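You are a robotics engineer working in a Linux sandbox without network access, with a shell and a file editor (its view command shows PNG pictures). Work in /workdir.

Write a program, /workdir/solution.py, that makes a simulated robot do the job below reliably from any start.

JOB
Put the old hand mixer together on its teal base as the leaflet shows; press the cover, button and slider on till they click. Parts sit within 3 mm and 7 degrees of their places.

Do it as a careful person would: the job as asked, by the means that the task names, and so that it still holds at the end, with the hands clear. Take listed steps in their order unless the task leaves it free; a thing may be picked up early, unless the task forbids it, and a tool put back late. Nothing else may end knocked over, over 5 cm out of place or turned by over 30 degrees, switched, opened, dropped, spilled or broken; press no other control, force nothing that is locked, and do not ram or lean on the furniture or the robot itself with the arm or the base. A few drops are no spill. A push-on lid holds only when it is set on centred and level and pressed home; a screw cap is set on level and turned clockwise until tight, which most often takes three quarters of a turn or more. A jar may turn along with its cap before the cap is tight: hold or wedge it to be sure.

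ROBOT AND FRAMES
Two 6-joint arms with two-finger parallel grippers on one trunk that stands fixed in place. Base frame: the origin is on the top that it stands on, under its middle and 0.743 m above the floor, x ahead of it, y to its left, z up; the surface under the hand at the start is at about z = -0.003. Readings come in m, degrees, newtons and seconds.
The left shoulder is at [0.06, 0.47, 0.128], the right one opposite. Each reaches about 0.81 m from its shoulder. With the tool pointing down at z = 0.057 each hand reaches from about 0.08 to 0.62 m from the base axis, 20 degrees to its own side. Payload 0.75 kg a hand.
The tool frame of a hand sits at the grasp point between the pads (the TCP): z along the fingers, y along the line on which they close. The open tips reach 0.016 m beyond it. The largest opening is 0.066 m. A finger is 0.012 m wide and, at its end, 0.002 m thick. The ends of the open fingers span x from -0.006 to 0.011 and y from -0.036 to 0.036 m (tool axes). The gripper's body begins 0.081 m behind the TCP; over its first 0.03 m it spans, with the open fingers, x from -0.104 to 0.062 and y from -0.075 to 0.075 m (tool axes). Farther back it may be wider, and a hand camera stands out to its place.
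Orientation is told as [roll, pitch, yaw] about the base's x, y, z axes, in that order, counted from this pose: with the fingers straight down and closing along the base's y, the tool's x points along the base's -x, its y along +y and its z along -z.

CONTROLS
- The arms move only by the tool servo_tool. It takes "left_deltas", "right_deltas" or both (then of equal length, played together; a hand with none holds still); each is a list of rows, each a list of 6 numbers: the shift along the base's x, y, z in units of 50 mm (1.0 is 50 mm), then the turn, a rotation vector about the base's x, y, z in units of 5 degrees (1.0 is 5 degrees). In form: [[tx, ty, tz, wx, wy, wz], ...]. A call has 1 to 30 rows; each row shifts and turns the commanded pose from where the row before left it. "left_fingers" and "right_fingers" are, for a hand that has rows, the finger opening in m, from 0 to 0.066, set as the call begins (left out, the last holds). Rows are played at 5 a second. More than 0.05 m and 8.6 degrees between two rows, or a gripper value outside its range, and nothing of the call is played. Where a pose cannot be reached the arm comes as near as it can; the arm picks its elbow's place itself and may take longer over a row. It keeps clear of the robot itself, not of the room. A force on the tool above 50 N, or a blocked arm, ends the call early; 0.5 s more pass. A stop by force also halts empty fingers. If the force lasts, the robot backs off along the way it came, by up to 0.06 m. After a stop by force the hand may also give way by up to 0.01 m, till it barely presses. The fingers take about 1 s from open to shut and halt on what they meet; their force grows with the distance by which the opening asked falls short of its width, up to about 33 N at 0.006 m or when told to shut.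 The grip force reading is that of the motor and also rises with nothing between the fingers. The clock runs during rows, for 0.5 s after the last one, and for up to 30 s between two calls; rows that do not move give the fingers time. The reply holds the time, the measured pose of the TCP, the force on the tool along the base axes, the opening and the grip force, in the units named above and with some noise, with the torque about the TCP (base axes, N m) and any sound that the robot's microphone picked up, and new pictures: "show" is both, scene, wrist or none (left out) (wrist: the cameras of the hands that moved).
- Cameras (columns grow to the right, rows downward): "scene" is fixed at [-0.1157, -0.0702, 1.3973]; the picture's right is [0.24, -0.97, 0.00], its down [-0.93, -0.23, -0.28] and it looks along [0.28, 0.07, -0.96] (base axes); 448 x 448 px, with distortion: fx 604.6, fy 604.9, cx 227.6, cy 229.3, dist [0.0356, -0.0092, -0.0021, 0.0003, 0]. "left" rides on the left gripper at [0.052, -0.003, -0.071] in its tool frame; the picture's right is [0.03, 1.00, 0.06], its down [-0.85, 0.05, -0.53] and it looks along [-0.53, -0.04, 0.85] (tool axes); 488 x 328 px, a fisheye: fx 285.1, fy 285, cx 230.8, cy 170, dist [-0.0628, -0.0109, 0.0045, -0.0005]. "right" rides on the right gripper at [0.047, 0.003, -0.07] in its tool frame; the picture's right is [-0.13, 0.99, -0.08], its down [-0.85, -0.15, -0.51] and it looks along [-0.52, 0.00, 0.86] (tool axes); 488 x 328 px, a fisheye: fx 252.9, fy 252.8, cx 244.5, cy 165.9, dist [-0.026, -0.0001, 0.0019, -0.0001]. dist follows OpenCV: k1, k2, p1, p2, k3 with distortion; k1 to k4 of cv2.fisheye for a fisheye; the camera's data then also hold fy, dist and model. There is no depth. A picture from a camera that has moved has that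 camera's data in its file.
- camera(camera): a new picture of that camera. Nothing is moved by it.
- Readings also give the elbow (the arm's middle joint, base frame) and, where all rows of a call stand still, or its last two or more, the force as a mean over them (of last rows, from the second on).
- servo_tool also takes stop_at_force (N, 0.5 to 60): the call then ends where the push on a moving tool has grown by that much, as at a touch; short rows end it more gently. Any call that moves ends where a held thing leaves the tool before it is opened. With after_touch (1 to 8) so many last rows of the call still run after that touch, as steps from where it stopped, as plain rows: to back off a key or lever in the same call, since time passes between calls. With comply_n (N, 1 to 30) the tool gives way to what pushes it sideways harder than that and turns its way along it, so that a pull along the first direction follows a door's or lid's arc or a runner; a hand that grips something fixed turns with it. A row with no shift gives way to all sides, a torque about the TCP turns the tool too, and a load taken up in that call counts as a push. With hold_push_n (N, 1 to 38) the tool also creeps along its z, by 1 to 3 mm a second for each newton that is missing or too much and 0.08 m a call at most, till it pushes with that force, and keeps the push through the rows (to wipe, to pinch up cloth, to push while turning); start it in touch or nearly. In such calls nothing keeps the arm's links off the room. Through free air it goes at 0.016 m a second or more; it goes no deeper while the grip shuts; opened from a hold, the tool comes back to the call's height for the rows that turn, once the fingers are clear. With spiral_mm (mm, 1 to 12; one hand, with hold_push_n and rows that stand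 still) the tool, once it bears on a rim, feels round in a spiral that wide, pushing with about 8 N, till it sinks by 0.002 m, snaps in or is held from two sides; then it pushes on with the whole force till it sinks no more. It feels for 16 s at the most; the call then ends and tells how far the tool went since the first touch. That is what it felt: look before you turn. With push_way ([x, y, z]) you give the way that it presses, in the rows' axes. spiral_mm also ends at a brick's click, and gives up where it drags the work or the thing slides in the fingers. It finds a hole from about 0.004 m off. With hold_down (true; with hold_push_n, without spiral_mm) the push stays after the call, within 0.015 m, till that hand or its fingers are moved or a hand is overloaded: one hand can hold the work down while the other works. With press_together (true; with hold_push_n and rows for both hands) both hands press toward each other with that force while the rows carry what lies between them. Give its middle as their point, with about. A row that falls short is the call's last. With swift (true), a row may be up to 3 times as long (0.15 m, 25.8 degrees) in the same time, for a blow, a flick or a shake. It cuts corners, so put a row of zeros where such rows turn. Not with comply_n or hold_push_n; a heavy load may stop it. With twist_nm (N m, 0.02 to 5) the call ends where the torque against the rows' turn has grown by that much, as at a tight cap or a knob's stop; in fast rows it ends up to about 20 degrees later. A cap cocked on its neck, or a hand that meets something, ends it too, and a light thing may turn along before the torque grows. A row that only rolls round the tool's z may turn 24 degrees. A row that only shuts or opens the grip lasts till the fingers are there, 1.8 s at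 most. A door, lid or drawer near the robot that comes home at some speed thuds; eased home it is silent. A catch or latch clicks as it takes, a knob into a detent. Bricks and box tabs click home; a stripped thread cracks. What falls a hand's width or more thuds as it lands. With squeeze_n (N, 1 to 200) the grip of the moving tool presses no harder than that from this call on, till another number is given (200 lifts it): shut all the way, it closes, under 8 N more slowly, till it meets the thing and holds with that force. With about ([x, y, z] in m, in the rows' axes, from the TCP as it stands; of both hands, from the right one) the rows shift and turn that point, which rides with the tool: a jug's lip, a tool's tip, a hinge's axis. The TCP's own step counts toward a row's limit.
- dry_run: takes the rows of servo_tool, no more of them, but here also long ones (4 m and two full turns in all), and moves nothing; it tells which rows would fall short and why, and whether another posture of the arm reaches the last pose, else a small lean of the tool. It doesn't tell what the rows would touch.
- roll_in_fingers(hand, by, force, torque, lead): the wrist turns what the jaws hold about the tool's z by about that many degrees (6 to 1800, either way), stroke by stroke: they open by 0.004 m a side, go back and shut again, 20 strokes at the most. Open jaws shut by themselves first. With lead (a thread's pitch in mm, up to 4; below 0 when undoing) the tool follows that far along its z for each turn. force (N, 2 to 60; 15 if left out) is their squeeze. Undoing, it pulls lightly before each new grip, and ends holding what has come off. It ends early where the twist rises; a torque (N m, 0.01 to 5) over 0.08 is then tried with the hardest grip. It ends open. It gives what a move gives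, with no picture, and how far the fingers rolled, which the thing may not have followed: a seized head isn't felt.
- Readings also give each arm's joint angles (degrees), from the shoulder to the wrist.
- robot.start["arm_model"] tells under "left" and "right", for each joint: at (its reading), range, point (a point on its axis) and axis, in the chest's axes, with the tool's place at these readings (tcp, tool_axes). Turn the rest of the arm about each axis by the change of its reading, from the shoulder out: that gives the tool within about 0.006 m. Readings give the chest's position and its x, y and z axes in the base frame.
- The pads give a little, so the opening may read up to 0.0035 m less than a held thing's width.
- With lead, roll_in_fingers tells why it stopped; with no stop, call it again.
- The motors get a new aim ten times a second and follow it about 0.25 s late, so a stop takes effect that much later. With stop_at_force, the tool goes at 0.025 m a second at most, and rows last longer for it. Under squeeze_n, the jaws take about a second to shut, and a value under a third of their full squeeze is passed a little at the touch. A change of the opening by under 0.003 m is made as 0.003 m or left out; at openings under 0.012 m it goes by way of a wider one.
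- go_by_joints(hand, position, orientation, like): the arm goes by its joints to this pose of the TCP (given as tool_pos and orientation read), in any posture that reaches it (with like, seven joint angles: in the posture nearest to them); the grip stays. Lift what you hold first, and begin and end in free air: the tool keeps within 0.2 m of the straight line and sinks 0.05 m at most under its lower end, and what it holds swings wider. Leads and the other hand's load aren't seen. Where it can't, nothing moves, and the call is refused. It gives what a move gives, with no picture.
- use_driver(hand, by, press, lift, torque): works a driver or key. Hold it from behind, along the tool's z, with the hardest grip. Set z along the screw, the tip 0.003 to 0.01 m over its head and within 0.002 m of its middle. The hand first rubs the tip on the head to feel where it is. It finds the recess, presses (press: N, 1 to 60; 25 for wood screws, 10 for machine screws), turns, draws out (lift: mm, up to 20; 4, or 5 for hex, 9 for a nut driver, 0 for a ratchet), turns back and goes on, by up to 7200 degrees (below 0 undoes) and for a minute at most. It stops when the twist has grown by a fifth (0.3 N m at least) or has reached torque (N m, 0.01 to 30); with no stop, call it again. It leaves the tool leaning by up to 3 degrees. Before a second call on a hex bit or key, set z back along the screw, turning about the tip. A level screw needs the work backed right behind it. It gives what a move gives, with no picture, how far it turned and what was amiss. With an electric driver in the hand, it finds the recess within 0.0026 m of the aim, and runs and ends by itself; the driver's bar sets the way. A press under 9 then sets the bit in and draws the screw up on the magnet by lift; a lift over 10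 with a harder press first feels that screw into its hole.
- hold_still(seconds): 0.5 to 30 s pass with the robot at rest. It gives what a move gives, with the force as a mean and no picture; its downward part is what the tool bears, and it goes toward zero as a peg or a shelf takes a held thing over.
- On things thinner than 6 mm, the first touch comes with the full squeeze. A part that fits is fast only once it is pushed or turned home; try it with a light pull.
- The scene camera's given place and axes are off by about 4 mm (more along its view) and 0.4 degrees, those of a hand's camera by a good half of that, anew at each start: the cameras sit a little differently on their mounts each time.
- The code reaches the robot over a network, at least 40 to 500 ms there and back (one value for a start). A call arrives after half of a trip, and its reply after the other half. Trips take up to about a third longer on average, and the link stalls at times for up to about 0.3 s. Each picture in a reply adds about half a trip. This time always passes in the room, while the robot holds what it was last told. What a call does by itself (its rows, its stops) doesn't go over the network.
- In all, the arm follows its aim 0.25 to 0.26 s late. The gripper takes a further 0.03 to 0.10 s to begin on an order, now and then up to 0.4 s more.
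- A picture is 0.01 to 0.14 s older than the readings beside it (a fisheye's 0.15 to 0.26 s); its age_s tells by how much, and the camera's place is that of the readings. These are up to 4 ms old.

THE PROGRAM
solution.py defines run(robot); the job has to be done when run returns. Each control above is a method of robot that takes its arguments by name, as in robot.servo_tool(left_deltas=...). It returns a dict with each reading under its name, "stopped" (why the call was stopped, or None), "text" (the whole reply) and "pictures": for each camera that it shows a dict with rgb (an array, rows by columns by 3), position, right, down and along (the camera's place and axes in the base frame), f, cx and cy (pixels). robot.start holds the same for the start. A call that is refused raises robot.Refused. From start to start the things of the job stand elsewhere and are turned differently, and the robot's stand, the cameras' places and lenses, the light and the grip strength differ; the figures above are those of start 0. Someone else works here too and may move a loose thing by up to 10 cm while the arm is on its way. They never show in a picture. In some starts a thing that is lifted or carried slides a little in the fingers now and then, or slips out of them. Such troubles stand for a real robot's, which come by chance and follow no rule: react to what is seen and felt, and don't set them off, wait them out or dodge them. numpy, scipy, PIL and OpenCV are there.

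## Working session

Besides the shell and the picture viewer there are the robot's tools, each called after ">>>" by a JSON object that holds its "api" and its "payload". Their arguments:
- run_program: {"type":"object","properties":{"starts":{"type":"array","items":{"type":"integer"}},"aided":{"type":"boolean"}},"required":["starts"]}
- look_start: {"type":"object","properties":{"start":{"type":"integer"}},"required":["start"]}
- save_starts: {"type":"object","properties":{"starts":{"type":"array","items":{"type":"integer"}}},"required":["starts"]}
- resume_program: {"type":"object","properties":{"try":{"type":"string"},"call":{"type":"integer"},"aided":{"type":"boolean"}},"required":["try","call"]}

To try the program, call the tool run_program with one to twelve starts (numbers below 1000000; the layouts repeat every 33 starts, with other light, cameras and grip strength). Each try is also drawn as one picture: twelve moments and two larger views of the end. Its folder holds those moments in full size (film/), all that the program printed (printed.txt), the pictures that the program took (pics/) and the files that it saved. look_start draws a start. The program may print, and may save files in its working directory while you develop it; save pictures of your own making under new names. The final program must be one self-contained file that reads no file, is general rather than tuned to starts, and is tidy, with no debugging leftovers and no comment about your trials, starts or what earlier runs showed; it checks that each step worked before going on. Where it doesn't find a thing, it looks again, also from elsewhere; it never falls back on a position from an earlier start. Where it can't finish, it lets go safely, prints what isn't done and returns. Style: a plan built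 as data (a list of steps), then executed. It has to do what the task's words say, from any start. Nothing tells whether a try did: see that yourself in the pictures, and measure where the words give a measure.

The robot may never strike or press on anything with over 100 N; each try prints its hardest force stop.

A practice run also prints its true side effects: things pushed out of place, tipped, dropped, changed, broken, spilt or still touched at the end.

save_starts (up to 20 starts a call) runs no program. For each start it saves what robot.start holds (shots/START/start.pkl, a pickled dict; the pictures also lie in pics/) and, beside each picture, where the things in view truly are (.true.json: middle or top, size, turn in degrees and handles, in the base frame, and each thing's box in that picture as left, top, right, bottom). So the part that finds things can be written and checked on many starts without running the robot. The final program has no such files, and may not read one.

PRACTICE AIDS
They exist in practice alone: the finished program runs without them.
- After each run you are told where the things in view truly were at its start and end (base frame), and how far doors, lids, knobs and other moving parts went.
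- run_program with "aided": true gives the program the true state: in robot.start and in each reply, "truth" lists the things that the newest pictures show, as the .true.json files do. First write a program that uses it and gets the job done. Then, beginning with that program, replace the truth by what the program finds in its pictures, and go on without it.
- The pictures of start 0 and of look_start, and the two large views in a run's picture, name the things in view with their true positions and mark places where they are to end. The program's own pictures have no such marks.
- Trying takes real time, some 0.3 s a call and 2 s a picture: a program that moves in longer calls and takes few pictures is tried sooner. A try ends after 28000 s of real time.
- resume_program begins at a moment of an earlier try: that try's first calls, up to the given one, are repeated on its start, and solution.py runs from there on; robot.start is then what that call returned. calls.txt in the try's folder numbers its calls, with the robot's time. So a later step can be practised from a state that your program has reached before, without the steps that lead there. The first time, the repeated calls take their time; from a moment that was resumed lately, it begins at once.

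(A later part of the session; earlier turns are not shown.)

```bash
cd /workdir && cut -c1-130 runs/019_start100/trace.txt | sed 's/  */ /g' | head -95
```

```text
#0 == survey table cpu 0
#30 look r - - 
#32 look r - b60/0.70 
#34 look r - - 
#36 look r - b20/0.49 
#38 look r - b19/0.55 
#40 look r - - 
#42 look r - b267/0.82 
#44 look r - b222/0.78 
#46 look r - - 
#49 look l - b31/0.86 
#49 scale 0.924 boar[-2.1 5.1 -0.5] leaf base[-1.3 2.2 -0.5]
#49 == place base cpu 8
#49 inspect base [209.7 -68.8 29.5]
#52 look r 245/0.81 b245/0.81 base tilt 0/0 err [-1.4 2.2 -0.6] y0
#52 inspect base [209.6 -68.8 29.4]
#54 look r 249/0.85 b249/0.85 base tilt 0/0 err [-1.6 1.6 -0.5] y0 MISS1:bridge
#54 take right ((-5, -37, 22), 5.5) lean 0 0 
#56 look r 171/0.87 b171/0.87 base tilt 0/0 err [-1.6 1.6 -0.4] y0 MISS1:cover
#59 look r 145/0.81 b145/0.81 base tilt 0/0 err [-1.6 1.6 -0.3] y0
#66 look r 128/0.67 b128/0.67 base tilt 1/1 err [-1.9 1.9 -0.3] y-0
#66 open -0.6
#66 put_down
#68 look r 131/0.71 b131/0.71 base tilt 1/1 err [-1.8 1. -0.7] y0
#70 glide lag [-1.1 -0.6 1.6]
#70 let_go
#73 look r 159/0.87 b159/0.87 base tilt 0/0 err [-1.7 1. -0.4] y0
#73 inspect base [289.3 -14. 29.6]
#75 look r 300/0.87 b300/0.87 base tilt 0/0 err [-1.3 1.4 -0.4] y1
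#75 == fit capacitor cpu 10
#75 inspect capacitor [213.5 61.6 32.1]
#78 look l 66/0.88 b218/0.73 capa tilt 2/0 err [-1.1 0.2 0.5]
#78 take left ((0, 0, 28), 16) lean 2 0 
#80 look l 62/0.88 b195/0.90 capa tilt 1/0 err [-1.2 0.4 0.4]
#83 look l 77/0.91 b146/0.82 capa tilt 1/0 err [-1.2 0.5 0.5]
#88 look l 77/0.80 b214/0.89 capa tilt 1/0 err [-0.8 0.8 0.6]
#88 open -1.4
#88 lower
#90 look l 74/0.80 b301/0.91 capa tilt 0/1 err [-0.5 0.4 0.9] seat [-0.6 -1.9 36.9] 0.2
#93 look r 33/0.82 b166/0.72 capa tilt 0/1 err [-0.1 0.6 0.3] seat [-0.7 -0.5 17.3] 0.4 MISS1:bridge
#96 look r 30/0.88 b213/0.82 capa tilt 0/0 err [-0.1 0.6 0.4] seat [-0.6 -0.5 17.5] 0.4
#97 look l 76/0.81 b278/0.85 capa tilt 0/0 err [-0.1 0.7 0.3] seat [-0.6 -0.4 17.4] 0.4
#102 glide lag [-0.1 0.7 0.5]
#103 glide lag [-0. 0.5 1.3]
#104 look r - b189/0.74 capa tilt 0/1 err [0.7 0.2 0.3] seat [ 0.3 -0.4 0.3] 0.1
#105 look l 61/0.76 b256/0.87 capa tilt 1/1 err [0.5 0.3 0.8] seat [ 0.3 -0.4 0.9] 0.7
#105 let_go
#108 look l 51/0.95 b307/0.89 capa tilt 0/0 err [-0.4 0.2 0.2] seat [ 0.2 -0.5 0.3] 0.2
#109 look r 41/0.89 b231/0.81 capa tilt 0/0 err [-0.4 0.2 0.4] seat [ 0.3 -0.4 0.5] 0.1
#109 == fit switch cpu 16
#109 inspect switch [287.8 286.4 55. ]
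#113 look l 121/0.75 - swit tilt 0/0 err [-0. 0.3 -0.2] y179
#115 look l 97/0.71 - swit tilt 0/0 err [ 0.2 0.4 -0.3] y179
#117 look l 94/0.76 b125/0.63 swit tilt 0/0 err [ 0. 0.4 -0.3] y179 MISS1:bridge
#120 look l 130/0.72 - swit tilt 0/0 err [ 0.1 0.5 -0.3] y179
#120 take left ((0, 0, 36), 18) lean 0 0 
#122 look l 82/0.70 b21/0.47 swit tilt 0/0 err [-0. 0.3 -0.2] y179
#125 look l 111/0.75 - swit tilt 0/0 err [ 0. 0.3 -0.2] y179
#131 look l 132/0.63 - swit tilt 1/0 err [ 1.3 -0.3 -0.8] y180
#131 open -1.2
#131 lower
#133 look l 131/0.66 b209/0.87 swit tilt 0/2 err [0. 0.3 1.5] y-180 seat [-0.8 -0.4 39.4] 0.3
#136 look r 103/0.73 b146/0.62 swit tilt 0/2 err [0. 0.3 1.5] y180 seat [ 0.6 0.4 22.5] 0.6
#140 look r 121/0.68 b210/0.75 swit tilt 0/2 err [-0.1 0.3 1.1] y-180 seat [ 0.5 0.5 22.1] 0.4
#141 look l 132/0.64 b194/0.79 swit tilt 0/2 err [-0. 0.4 1.1] y180 seat [ 0.5 0.5 22.1] 0.4
#147 glide lag [ 0.2 -0.3 1.7]
#148 glide lag [-0.6 -0.5 2.5]
#149 push [-0.5 0.4 -0.7] [-0.3, -1.5, 5.1]
#150 push [-0.4 0.9 -0.7] [-1.6, 2.5, 0.1]
#150 pressed 4 False
#151 look r - b198/0.72 swit tilt 0/1 err [0.7 0.7 0.8] y-180 seat [0. 0.9 0.8] 0.2
#152 look l 109/0.47 b195/0.76 swit tilt 0/1 err [0.2 0.1 1. ] y-180 seat [-0.7 0.6 0.9] 0.4
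#152 let_go
#155 look l 62/0.51 b240/0.81 swit tilt 0/0 err [-0.9 -1.1 1. ] y178 seat [-0.7 0.1 1. ] 1.9 MISS1:spring
#156 look r 144/0.49 b250/0.77 swit tilt 0/0 err [-0.9 -1. 1. ] y178 seat [-0.6 0.2 1. ] 2.0
#156 == fit gear cpu 20
#156 inspect gear [215.7 200.2 22.2]
#160 look l 75/0.73 - gear tilt 0/0 err [-0.9 0.2 0.2]
#160 take left ((0, 0, 29), 14) lean 0 0 
#162 look l 91/0.78 b62/0.88 gear tilt 0/0 err [-1. 0.3 0.1]
#165 look l 99/0.83 b17/0.97 gear tilt 0/0 err [-1.2 0.4 0.1]
#170 look l 80/0.49 b13/0.96 gear tilt 2/0 err [-1.2 0.4 -0.7]
#170 open -1.4
#170 lower
#172 look l 76/0.48 b264/0.86 gear tilt 0/2 err [ 0.2 0. -0.1] seat [ 1.1 0.9 37.1] 0.4
#176 look r 39/0.51 b101/0.56 gear tilt 1/2 err [ 0.1 0.7 -0.4] seat [ 1.2 2. 14.8] 1.2
#179 look r - b130/0.59 gear tilt 1/2 err [ 0.1 0.6 -0.5] seat [ 1.2 1.9 14.8] 1.3
#180 look l 75/0.52 b247/0.84 gear tilt 1/2 err [-0.3 0.6 -0.8] seat [ 0.7 1.8 14.5] 0.4
#187 glide lag [0.5 0. 2.7]
#188 look r 53/0.51 b129/0.62 gear tilt 0/2 err [ 0.2 -0.8 -0.1] seat [ 0.3 -0.4 11.1] 0.4
#189 look l 73/0.48 b249/0.83 gear tilt 0/2 err [ 0.3 -0.4 -0.3] seat [ 0.7 -0.4 11. ] 0.3
#190 glide lag [ 0.2 -0.6 0.3]
#197 glide lag [ 0.3 -0.9 2. ]
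#198 glide lag [ 0. -0.7 2. ]
#199 push [ 0. 1. -1.6] [-0.8, 2.1, 6.1]
```

```bash
cd /workdir && wc -l src/*.py dev/*.py && ls runs | tail -20
```

```text
   100 src/a_geometry.py
    92 src/b_shapes.py
    84 src/c_view.py
   129 src/d_parts.py
    46 src/e_net.py
   232 src/f_belief.py
    97 src/g_world.py
   110 src/h_space.py
   137 src/i_motion.py
   272 src/j_choice.py
   270 src/k_sight.py
   207 src/l_skills.py
   198 src/m_plan.py
    54 src/z_weights.py
    33 dev/aid.py
    18 dev/armgeo.py
    96 dev/autolabel.py
     3 dev/crops.py
    46 dev/dimfit.py
     8 dev/ed.py
    54 dev/exp_asm.py
    37 dev/exp_scan.py
    70 dev/exp_top.py
   127 dev/fit0.py
    42 dev/label.py
   117 dev/lib0.py
    25 dev/man1.py
    72 dev/models.py
     8 dev/pack.py
    16 dev/plot.py
    38 dev/raster.py
    14 dev/show.py
   145 dev/synth.py
    14 dev/t1.py
    12 dev/t10.py
    12 dev/t11.py
    20 dev/t12.py
    21 dev/t13.py
    24 dev/t14.py
    17 dev/t15.py
    27 dev/t16.py
    39 dev/t2.py
    30 dev/t3.py
    22 dev/t4.py
    13 dev/t5.py
    17 dev/t6.py
    13 dev/t7.py
    26 dev/t8.py
    18 dev/t9.py
   122 dev/train.py
     9 dev/viewnet.py
     8 dev/vl.py
    71 dev/wrap.py
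  3532 total
011_start24
011_start32
011_start5
012_start13
012_start9
013_start13
014_start13
015_start13
016_start13
017_start13
018_start102
018_start103
018_start114
018_start121
018_start123
018_start124
018_start126
018_start131
019_start100
019_start110
```

```bash
cd /workdir && cat src/a_geometry.py src/b_shapes.py src/c_view.py src/d_parts.py
```

```text
import base64
import contextlib
import io
import itertools
import zlib
from collections import namedtuple

import cv2
import numpy as np
from scipy.ndimage import map_coordinates
from scipy.sparse import csr_matrix
from scipy.sparse.csgraph import dijkstra
from scipy.spatial import cKDTree
from scipy.spatial.transform import Rotation

MM = 1e-3
UP = np.array([0.0, 0.0, 1.0])
HANDS = ("left", "right")
OTHER = {"left": "right", "right": "left"}
SIDE = {"left": 1, "right": -1}


# ---------------------------------------------------------------- poses (4 x 4, metres, degrees)

def pose(at=(0, 0, 0), axes=np.eye(3)):
    out = np.zeros(np.broadcast_shapes(np.shape(at)[:-1], np.shape(axes)[:-2]) + (4, 4))
    out[..., :3, 3], out[..., :3, :3], out[..., 3, 3] = at, axes, 1
    return out


def shift(x=0.0, y=0.0, z=0.0):
    return pose(np.stack(np.broadcast_arrays(x, y, z), -1))


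def plane_turn(i, j, degrees):
    out = np.zeros(np.shape(degrees) + (4, 4)) + np.eye(4)
    out[..., i, i] = out[..., j, j] = np.cos(np.radians(degrees))
    out[..., j, i] = np.sin(np.radians(degrees))
    out[..., i, j] = -out[..., j, i]
    return out


def rx(degrees):
    return plane_turn(1, 2, degrees)


def ry(degrees):
    return plane_turn(2, 0, degrees)


def rz(degrees):
    return plane_turn(0, 1, degrees)


def rotation(vector):
    return cv2.Rodrigues(np.radians(np.asarray(vector, float)))[0]


def rotation_vector(matrix):
    return Rotation.from_matrix(matrix[..., :3, :3]).as_rotvec(degrees=True)


def inv(frame):
    return np.linalg.inv(frame)


def apply(frame, points):
    origin = frame[..., :3, 3] if np.ndim(points) == 1 else frame[..., None, :3, 3]
    return np.asarray(points) @ frame[..., :3, :3].swapaxes(-1, -2) + origin


def nudged(frame, step):
    """The pose shifted by step[:3] and turned about its own origin by step[3:], in outer axes."""
    return pose(frame[:3, 3] + step[:3], rotation(step[3:]) @ frame[:3, :3])


def step_between(a, b):
    """The step with which nudged() leads from a to b."""
    return np.concatenate([b[..., :3, 3] - a[..., :3, 3], rotation_vector(b @ inv(a))], -1)


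def length(vectors):
    return np.sqrt(np.einsum("...k,...k", vectors, vectors))


def unit(vectors):
    return vectors / (length(vectors)[..., None] + 1e-15)


def angle(a, b):
    return np.degrees(np.arccos(np.clip((unit(a) * unit(b)).sum(-1), -1, 1)))


def bearing(x, y):
    return np.degrees(np.arctan2(y, x))


def swing(a, b):
    """The shortest rotation that takes direction a to direction b."""
    return rotation(unit(np.cross(a, b) + [1e-12, 0, 0]) * angle(a, b))
from a_geometry import *

# ---------------------------------------------------------------- shapes of the things (mm)

LABELS = 40
(ROOM, PINE, ROBOT, HOLE, SHELL, TRAY, RIM, BRASS, CAN, CAN_TOP, BLOCK, LEVER, CONTACTS, WHEEL, PIN,
 SPINDLE, STACK, COIL, SHAFT, FAN, PLATE, POST, WIRE, CUP, STEM, HOOD, LINING, HANDLE, KNOB, SLIDE,
 CARD, HUB, KNOB_TOP, SLIDE_TOP, BORE, BRIM, STACK_TOP, BLOCK_TOP, PLATE_SIDE, CUP_TOP) = range(LABELS)


def circle(radius, z, x=0.0, y=0.0, corners=20):
    turn = np.arange(corners) * 2 * np.pi / corners
    radius = radius * (1 + (np.pi / corners) ** 2 / 3)
    return np.c_[x + radius * np.cos(turn), y + radius * np.sin(turn), np.full(corners, z)]


def oblong(half_x, half_y, z, radius=0.0, x=0.0, y=0.0, arc=1):
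    """A rectangle whose corners are rounded with `arc` points each."""
    turn = np.radians((np.arange(4)[:, None] + np.linspace(0, 1, arc)) * 90).ravel()
    signs = np.repeat([(1, 1), (-1, 1), (-1, -1), (1, -1)], arc, axis=0)
    flat = signs * (half_x - radius, half_y - radius) + radius * np.c_[np.cos(turn), np.sin(turn)]
    return np.c_[flat + (x, y), np.full(4 * arc, z)]


def lathe(profile, labels, x=0.0, y=0.0, corners=20):
    """A skin: rings, listed from the underside outward, up and inward, and the bands' labels."""
    return np.array([circle(radius, z, x, y, corners) for radius, z in profile]), labels


def prism(profile, labels, x=0.0, y=0.0):
    return np.array([oblong(half_x, half_y, z, 0, x, y) for half_x, half_y, z in profile]), labels


def box(half_x, half_y, low, high, label, x=0.0, y=0.0):
    return prism([(0, 0, low), (half_x, half_y, low), (half_x, half_y, high), (0, 0, high)], label, x, y)


def block(x, y, z, label=ROBOT):
    return box(np.ptp(x) / 2, np.ptp(y) / 2, *z, label, np.mean(x), np.mean(y))


def casing(profile, labels, corner=22):
    """A skin with the mixer's outline; the profile is (inset, z), an inset of None the middle."""
    return np.array([oblong(0, 0, z, arc=6) if inset is None else
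                     oblong(90 - inset, 40 - inset, z, corner - inset, arc=6) for inset, z in profile]), labels


def moved(frame, skin):
    return apply(frame, skin[0]), skin[1]


class Shape:
    """Labelled triangles and the edges between them, built from skins."""

    def __init__(self, *skins):
        points, faces, labels, edges, flanks, borders = [], [], [], [], [], []
        for rings, bands in skins:
            index = sum(map(len, points)) + np.arange(rings[..., 0].size).reshape(rings.shape[:2])
            after, ahead = np.roll(index, -1, 1), np.roll(rings, -1, 1)
            normal = unit(np.cross(ahead[1:] - rings[:-1], rings[1:] - ahead[:-1]))
            padded = np.concatenate([-normal[:1], normal, -normal[-1:]])
            bands = np.repeat(np.broadcast_to(bands, len(normal))[:, None], rings.shape[1], 1)
            points.append(rings.reshape(-1, 3) * MM)
            for corners in ((index[:-1], after[:-1], after[1:]), (index[:-1], after[1:], index[1:])):
                faces.append(np.stack(corners, -1).reshape(-1, 3))
                labels.append(bands.ravel())
            edges += [np.stack(ends, -1).reshape(-1, 2) for ends in ((index, after), (index[:-1], index[1:]))]
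            flanks += [np.stack(pair, -2).reshape(-1, 2, 3)
                       for pair in ((padded[:-1], padded[1:]), (np.roll(normal, 1, 1), normal))]
            borders += [np.diff(bands, axis=0, prepend=-1, append=-1).ravel() != 0, np.zeros(bands.size, bool)]
        self.points = np.concatenate(points)
        faces, labels, edges, flanks, borders = map(np.concatenate, (faces, labels, edges, flanks, borders))
        a, b, c = self.points[faces].transpose(1, 0, 2)
        area = np.cross(b - a, c - a) / 2
        real = length(area) > 1e-12
        self.faces, self.labels, self.normals, self.areas = faces[real], labels[real], unit(area[real]), length(area[real])
        real = length(self.points[edges[:, 0]] - self.points[edges[:, 1]]) > 1e-5
        self.edges, self.flanks = edges[real], flanks[real]
        self.marked = borders[real]
        self.middle = (self.points.min(0) + self.points.max(0)) / 2
        self.radius = length(self.points - self.middle).max()
        self.own = np.setdiff1d(self.labels, (ROOM, HOLE))
        self.clouds = {}

    def cloud(self, spacing):
        """Points spread over the surface."""
        if spacing not in self.clouds:
            dice = np.random.default_rng(0)
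            faces = dice.choice(self.faces, int(8 * self.areas.sum() / spacing ** 2), p=self.areas / self.areas.sum())
            points = np.r_[self.points, np.einsum("nc,nck->nk", dice.dirichlet([1] * 3, len(faces)), self.points[faces])]
            self.clouds[spacing] = points[np.unique(np.round(points / spacing) @ [1, 1e3, 1e6], return_index=True)[1]]
        return self.clouds[spacing]
from b_shapes import *

# ---------------------------------------------------------------- cameras and what they would see

class Lens:
    """Maps points in the frame of a fisheye camera to its pixels."""

    def __init__(self, picture):
        self.focal = np.array([picture["f"], picture["fy"]])
        self.centre = np.array([picture["cx"], picture["cy"]])
        self.bend = [*picture["dist"][3::-1], 1]
        self.size = np.array(picture["rgb"].shape[1::-1])

    def pixels(self, points):
        across = length(points[..., :2]) + 1e-12
        off = np.arctan2(across, points[..., 2])
        bent = off * np.polyval(self.bend, np.minimum(off, 1.3) ** 2)
        return points[..., :2] * (bent / across)[..., None] * self.focal + self.centre

    def rays(self, pixels):
        flat = (np.asarray(pixels, float) - self.centre) / self.focal
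        for _ in range(8):
            off = length(flat)[..., None]
            rays = np.concatenate([flat * np.sinc(off / np.pi), np.cos(off)], -1)
            flat = flat + (pixels - self.pixels(rays)) / self.focal
        return rays

    def shows(self, points, margin=3):
        pixels = self.pixels(points)
        inside = ((pixels > margin) & (pixels < self.size - 1 - margin)).all(-1)
        return inside & (length(pixels - self.centre) < 250 - margin) & (points[..., 2] > 0.005)


def cast(bodies, rays):
    """For unit rays from the origin to shapes with their frames: how far each gets, and the number,
    the label and the normal of what it meets."""
    nearness, which = np.full(len(rays), 0.01), np.full(len(rays), -1)
    label, normal = np.full(len(rays), ROOM), np.zeros((len(rays), 3))
    for number, (shape, frame) in enumerate(bodies):
        middle = apply(frame, shape.middle)
        close = np.flatnonzero(middle @ middle - np.maximum(rays @ middle, 0) ** 2 < (1.05 * shape.radius) ** 2)
        if not len(close):
            continue
        points, normals = apply(frame, shape.points), unit(shape.normals @ frame[:3, :3].T)
        front = np.flatnonzero((points[shape.faces[:, 0]] * normals).sum(1) < -1e-5)
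        if not len(front) or points[:, 2].max() < 0:
            continue
        corners = points[shape.faces[front].T]
        sides = np.cross(corners, corners[[1, 2, 0]])
        sides = sides.transpose(0, 2, 1) / (sides[0] * corners[2]).sum(1)
        u, v, w = rays[close].astype(np.float32) @ sides.astype(np.float32, order="C")
        hits = (u + v + w) * (np.minimum(np.minimum(u, v), w) > -1e-3)
        face = hits.argmax(1)
        best = hits[np.arange(len(close)), face]
        nearer = best > nearness[close]
        close, face = close[nearer], front[face[nearer]]
        nearness[close], which[close], label[close], normal[close] = best[nearer], number, shape.labels[face], normals[face]
    return 1 / nearness, which, label, normal


def outline(bodies, lens, spacing=3.0, most=500):
    """Points on the visible edges of the first shape (in its own frame), their directions along the edges,
    the labels to either side of them in the picture, and which of these are the shape's own."""
    shape, frame = bodies[0]
    start, end = shape.points[shape.edges].transpose(1, 0, 2)
    eye = np.linalg.solve(frame[:3, :3], -frame[:3, 3])
    facing = np.einsum("efk,ek->ef", shape.flanks, eye - start) > 0
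    drawn = (facing[:, 0] != facing[:, 1]) | (facing[:, 0] & shape.marked)
    start, end = start[drawn], end[drawn]
    seen = length(unit(start - eye) - unit(end - eye)) * lens.focal[0]
    total = np.cumsum(seen)
    along = np.arange(spacing / 2, seen.sum(), max(spacing, seen.sum() / most))
    edge = np.searchsorted(total, along)
    points = end[edge] + (start - end)[edge] * ((total[edge] - along) / seen[edge])[:, None]
    inside = lens.shows(apply(frame, points))
    points, tangents = points[inside], unit(end - start)[edge][inside]
    spot = apply(frame, points)
    rays, distance = unit(spot), length(spot)
    aside = unit(np.cross(rays, tangents @ frame[:3, :3].T)) / lens.focal[0]
    rays = np.stack([rays - 0.2 * aside, rays + 0.2 * aside])
    depth, which, label, normal = (np.stack(np.split(found, 2)) for found in cast(bodies, rays.reshape(-1, 3)))
    touching = (which == 0) & (abs(((rays * depth[..., None] - spot) * normal).sum(2)) < 0.3 * MM)
    keep = (touching | (depth > distance - MM)).all(0) & touching.any(0) & (label[0] != label[1])
    return points[keep], tangents[keep], label.T[keep], (which == 0).T[keep]
from c_view import *

# ---------------------------------------------------------------- the mixer's parts and the robot's links

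def base_shape():
    skins = [casing([(None, 0), (3, 0), (0, 3), (0, 25.6), (4, 25.9), (4, 31), (6, 31), (6, 4), (None, 4)],
                    [SHELL] * 5 + [RIM, TRAY, TRAY]),
             lathe([(11.3, 4), (11.3, 18), (9, 18), (9, 4)], [TRAY, RIM, TRAY], -26, -21),
             prism([(12.8, 11.8, 4), (12.8, 11.8, 21.9), (10.6, 9.6, 21.9), (10.6, 9.6, 4)], [TRAY, RIM, TRAY], -26, 21)]
    for side in (1, -1):
        skins.append(lathe([(8.6, 4), (8.6, 18), (5.4, 18), (4.7, 17), (4.7, 4), (0, 4.1)],
                           [TRAY, BRASS, BRASS, HOLE, HOLE], -60, side * 17.5))
        skins.append(box(19.8, 1.1, 4, 15.9, [TRAY, TRAY, RIM], 22, side * 23.7))
        skins += [box(1.1, 4, 4, 15.9, [TRAY, TRAY, RIM], x, side * 20.8) for x in (3.3, 40.7)]
    return Shape(*skins)


def motor_shape():
    axle = shift(z=18) @ ry(90)
    front = [(0, -94), (2.7, -94), (2.7, -68.5), (2, -68.5), (2, -28), (10, -28), (15, -23.5), (15, -17)]
    back = [(15, 17), (15, 23.5), (10, 28), (2, 28), (2, 33.3), (16.8, 33.3), (16.8, 41), (0, 41)]
    return Shape(box(17, 22, 0, 36, [STACK_TOP, STACK, STACK_TOP]), moved(axle, lathe(front, [SHAFT] * 4 + [COIL] * 3, corners=14)),
                 moved(axle, lathe(back, [COIL] * 3 + [FAN] * 4, corners=14)))


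def bridge_shape():
    skins = [lathe([(3.5, 7.6), (3.5, 31.2), (2.7, 32), (0, 32)], POST, corners=16)]
    for side in (1, -1):
        outer = [oblong(11, 13.5, z, 0, 0, side * 13.5, 6) for z in (0, 7.6)]
        inner = [oblong(5, 5, z, 5, 0, side * 17.5, 6) for z in (0, 7.6)]
        skins.append((np.array([inner[0], *outer, inner[1], inner[0]]), [PLATE, PLATE_SIDE, PLATE, HOLE]))
    return Shape(*skins)


def cover_shape():
    turns = np.linspace(0, 90, 5)
    fillet = [(10.8 - 10.8 * np.cos(turn), 41.2 + 10.8 * np.sin(turn)) for turn in np.radians(turns)]
    stations = [shift(-3.2, 0, 52), *(shift(19.7, 0, 69.2) @ ry(turns) @ shift(-22.9)),
                *(shift(47, 0, 69.2) @ ry(90 + turns) @ shift(-22.9)), shift(69.9, 0, 52) @ ry(180)]
    return Shape(casing([(None, 49), (10, 49), (2.5, 42), (2.5, 0), (0, 0), *fillet, (None, 52)],
                        [LINING] * 3 + [BRIM] + [HOOD] * 6),
                 (apply(np.array(stations), circle(9.4, 0, corners=12)), HANDLE),
                 lathe([(0, 48.9), (5.3, 48.9), (5.3, 52.1), (0, 52.1)], HOLE, -60, corners=16),
                 box(6.6, 5.1, 48.9, 52.1, HOLE, -26, 21))


def finger_skin(side):
    """An open triangular frame: pairs of points (x, z) on its outer and on its inner border."""
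    ribs = [(9.5, 16.2, 2.9, -1), (12.7, -1, 2.9, -1), (15.7, -17, 5.9, -17), (19.4, -36.5, 10.6, -42.1),
            (27.2, -42.1, 19.4, -51.5), (28, -51, 19.7, -53.1), (24.8, -55.9, 18.5, -54.5), (19.4, -58.1, 17.5, -54.5),
            (19.4, -81, 17.5, -54.5), (-18.8, -81, -18, -54.5), (-18.8, -57.8, -18, -54.5), (-22.4, -56.8, -18, -54.5),
            (-27.4, -52.5, -14.7, -46), (-19.7, -33, -9.6, -33), (-13.4, -17, -3.4, -17), (-7.1, -1, 2.9, -1),
            (-0.3, 16.2, 2.9, -1)]
    corners = np.reshape(ribs + ribs[:1], (-1, 2, 2))[:, [0, 1, 1, 0]]
    x, z = corners[..., 0], corners[..., 1]
    y = np.where([1, 1, 0, 0], np.interp(z, [-57, 16.2], [8.1, -0.3]),
                 np.interp(z, [-55, -45, -33, -17, -1, 16.2], [26, 23.7, 21.6, 17.1, 9.1, 1.4]))
    return np.stack([x, side * y, z], -1)[:, ::side], ROBOT


OPEN = 0.066
FINGERS = {side: Shape(finger_skin(side)) for side in (1, -1)}
LINKS = [
    Shape(block((-215, 102), (-102, 102), (-128, -118)), block((-195, 0), (-45, 45), (-118, -75)),
          lathe([(0, -118), (95, -118), (95, -110), (60, -110), (60, -48), (0, -48)], ROBOT, corners=8)),
    Shape(block((-22, 22), (-56, 56), (-48, 16))),
    Shape(block((-15, 15), (-55, 55), (-12, 50)), block((-10, 10), (-20, 20), (50, 280)),
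          block((-12, 74), (-50, 50), (279, 321))),
    Shape(block((-12, 50), (-55, 55), (-14, 14)), block((50, 155), (-20, 20), (-10, 10)),
          block((150, 200), (-22, 22), (-17, 38))),
    Shape(block((0, 115), (-29, 29), (-20, 20))),
    Shape(block((-14, 36), (-29, 29), (-15, 22)), block((30, 70), (-19, 19), (-14, 38))),
    Shape(block((-34, 14), (-16, 16), (-130, -98)), block((-24, 28), (-75, 75), (-101, -81)),
          block((-62, -14), (-15, 15), (-134, -112)),
          moved(shift(-84, 0, -117) @ ry(25), block((-21, 21), (-21, 21), (-13, 11))))]
CAMERA = Shape(block((-9, 9), (-6, 6), (-13, -1)))
MAST = Shape(lathe([(0, -10), (55, -10), (55, 45), (35, 45), (35, 500), (0, 500)], ROBOT, corners=12))

# A hold: where the pads lie on a part (mm), its width there, the bearings along which they may close, how much less
# it is liked than others, how far the tips reach past it, and whether it will do for fitting the part.
Hold = namedtuple("Hold", "at width bearings cost depth fits", defaults=((0,), 0.0, 4.0, True))
# rests: directions in a part that may point up where it lies; it may be put down in the first `steady` of them.
# turns: the turns about z that leave it alike.
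Kind = namedtuple("Kind", "shape rests steady holds turns", defaults=([UP], 1, [], (0,)))
ROUND = tuple(range(0, 360, 15))
SIDES = [UP, (1, 0, 0), -UP, (0, 1, 0), (-1, 0, 0), (0, -1, 0)]
ALONG, ACROSS = (0, 180), (90, 270)

FACES = {PINE: (np.eye(4), (390, 155)), CARD: (shift(y=-95) @ rx(62) @ shift(y=149), (210, 149))}

KINDS = {
    "fingers": Kind(Shape(*(moved(shift(y=side * OPEN / 2 / MM), finger_skin(side)) for side in (1, -1)))),
    "board": Kind(Shape(box(*FACES[PINE][1], -18, 0, [ROOM, ROOM, PINE]))),
    "leaflet": Kind(Shape(moved(FACES[CARD][0], box(*FACES[CARD][1], -1.5, 1.5, CARD)), box(210, 96, 0, 2, ROOM))),
    "base": Kind(base_shape(), [UP], 1,
                 [Hold((x, y, 22), 5.5, ACROSS, abs(x) / 30, 7) for x in (-5, 20, 50) for y in (-37, 37)]),
    "capacitor": Kind(Shape(lathe([(0, 0), (7.8, 0), (7.8, 35.2), (6.1, 36), (0, 36)], [CAN] * 3 + [CAN_TOP])),
                      SIDES[:3], 2, [Hold((0, 0, 28), 16), Hold((0, 0, 9), 16, cost=0.5)], ROUND),
    "switch": Kind(Shape(prism([(0, 0, 0), (10, 9, 0), (10, 9, 43.8), (2.8, 2, 43.8), (2.8, 2, 88), (0, 0, 88)],
                               [BLOCK, BLOCK, BLOCK_TOP, LEVER, LEVER]), box(7.2, 0.15, 23.4, 33.6, CONTACTS, 0, -9)),
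                   SIDES, 2, [Hold((0, 0, z), width, bearings, cost) for z, cost in ((36, 0), (14, 0.5))
                              for width, bearings in ((20, ALONG), (18, ACROSS))]),
    "gear": Kind(Shape(lathe([(0, 0), (3.2, 0), (4, 0.8), (4, 15), (13.2, 15), (13.2, 23), (7, 23), (7, 31), (4.1, 31),
                              (4.1, 41.2), (3.3, 42), (0, 42)],
                             [SPINDLE] * 3 + [WHEEL] * 3 + [HUB] * 2 + [PIN] * 3, corners=16)),
                 [(0.9, 0, -0.44), UP, -UP, (0.85, 0, 0.53), (1, 0, 0)], 1,
                 [Hold((0, 0, 29), 14), Hold((0, 0, 37), 8.2, cost=0.6), Hold((0, 0, 19), 26.5, cost=0.3, depth=5),
                  Hold((0, 0, 6), 8, cost=0.6)], ROUND),
    "motor": Kind(motor_shape(), [UP, (0, 1, 0), (0, -1, 0), -UP], 3,
                  [Hold((0, 0, 25), 44, ACROSS), Hold((0, 0, 18), 44, ACROSS, 0.5, 0)]),
    "bridge": Kind(bridge_shape(), [UP, (1, 0, 0), (0.95, 0, -0.3), (0, 1, 0)], 2,
                   [Hold((0, 0, 5.5), 54, (90,), depth=3), Hold((0, 0, 5.5), 22, depth=3),
                    Hold((0, 0, 20), 7, range(0, 180, 30), 1.0)], ALONG),
    "spring": Kind(Shape(lathe([(5, 0), (6.5, 0), (6.5, 14), (5, 14), (5, 0)], [WIRE] * 3 + [BORE], corners=16)),
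                   SIDES[:2], 2, [Hold((0, 0, 7.5), 13), Hold((0, 0, 8.5), 13, cost=1.5, depth=1.5)], ROUND),
    "plunger": Kind(Shape(lathe([(0, 11), (4.3, 11), (4.3, 0), (9, 0), (9, 14), (4, 14), (4, 37.2), (3.2, 38), (0, 38)],
                                [HOLE, HOLE, CUP, CUP, CUP_TOP] + [STEM] * 3, corners=16)),
                    SIDES[:2], 2, [Hold((0, 0, 8), 17.5), Hold((0, 0, 30), 8, cost=0.8)], ROUND),
    "cover": Kind(cover_shape(), [rx(tilt)[2, :3] for tilt in (0, 121, -121, 95, -95, 140, -140, 162, -162)], 3,
                  [*(Hold((x, 0, 92), 19, ACROSS, (x - 21) / 20, 9) for x in (21, 34)),
                   *(Hold((x, 0, 67), 19, ALONG, 0.5 + abs(x) / 15, 8, False) for x in (-3.2, 69.9)),
                   *(Hold((x, y, 8), 2.5, ACROSS, 1.5 + abs(x) / 30, 8, False) for x in (-40, 0, 40) for y in (-38.7, 38.7)),
                   *(Hold((x, 0, 8), 2.5, ALONG, 4, 8, False) for x in (-88.7, 88.7))]),
    "button": Kind(Shape(lathe([(0, 10), (4.5, 10), (4.5, 0), (10, 0), (10, 13.5), (8.7, 15.1), (0, 15.1)],
                               [HOLE] * 2 + [KNOB] * 3 + [KNOB_TOP])), SIDES[:3], 3, [Hold((0, 0, 8), 20)], ROUND),
    "slider": Kind(Shape(prism([(0, 0, 10), (3.6, 2.6, 10), (3.6, 2.6, 0), (11, 7.2, 0), (11, 7.2, 13.5), (0, 0, 13.5)],
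                               [HOLE] * 2 + [SLIDE] * 2 + [SLIDE_TOP])),
                   SIDES[:4], 4, [Hold((0, 0, 7.5), 15, (90,)), Hold((0, 0, 7.5), 22)], ALONG),
}
```

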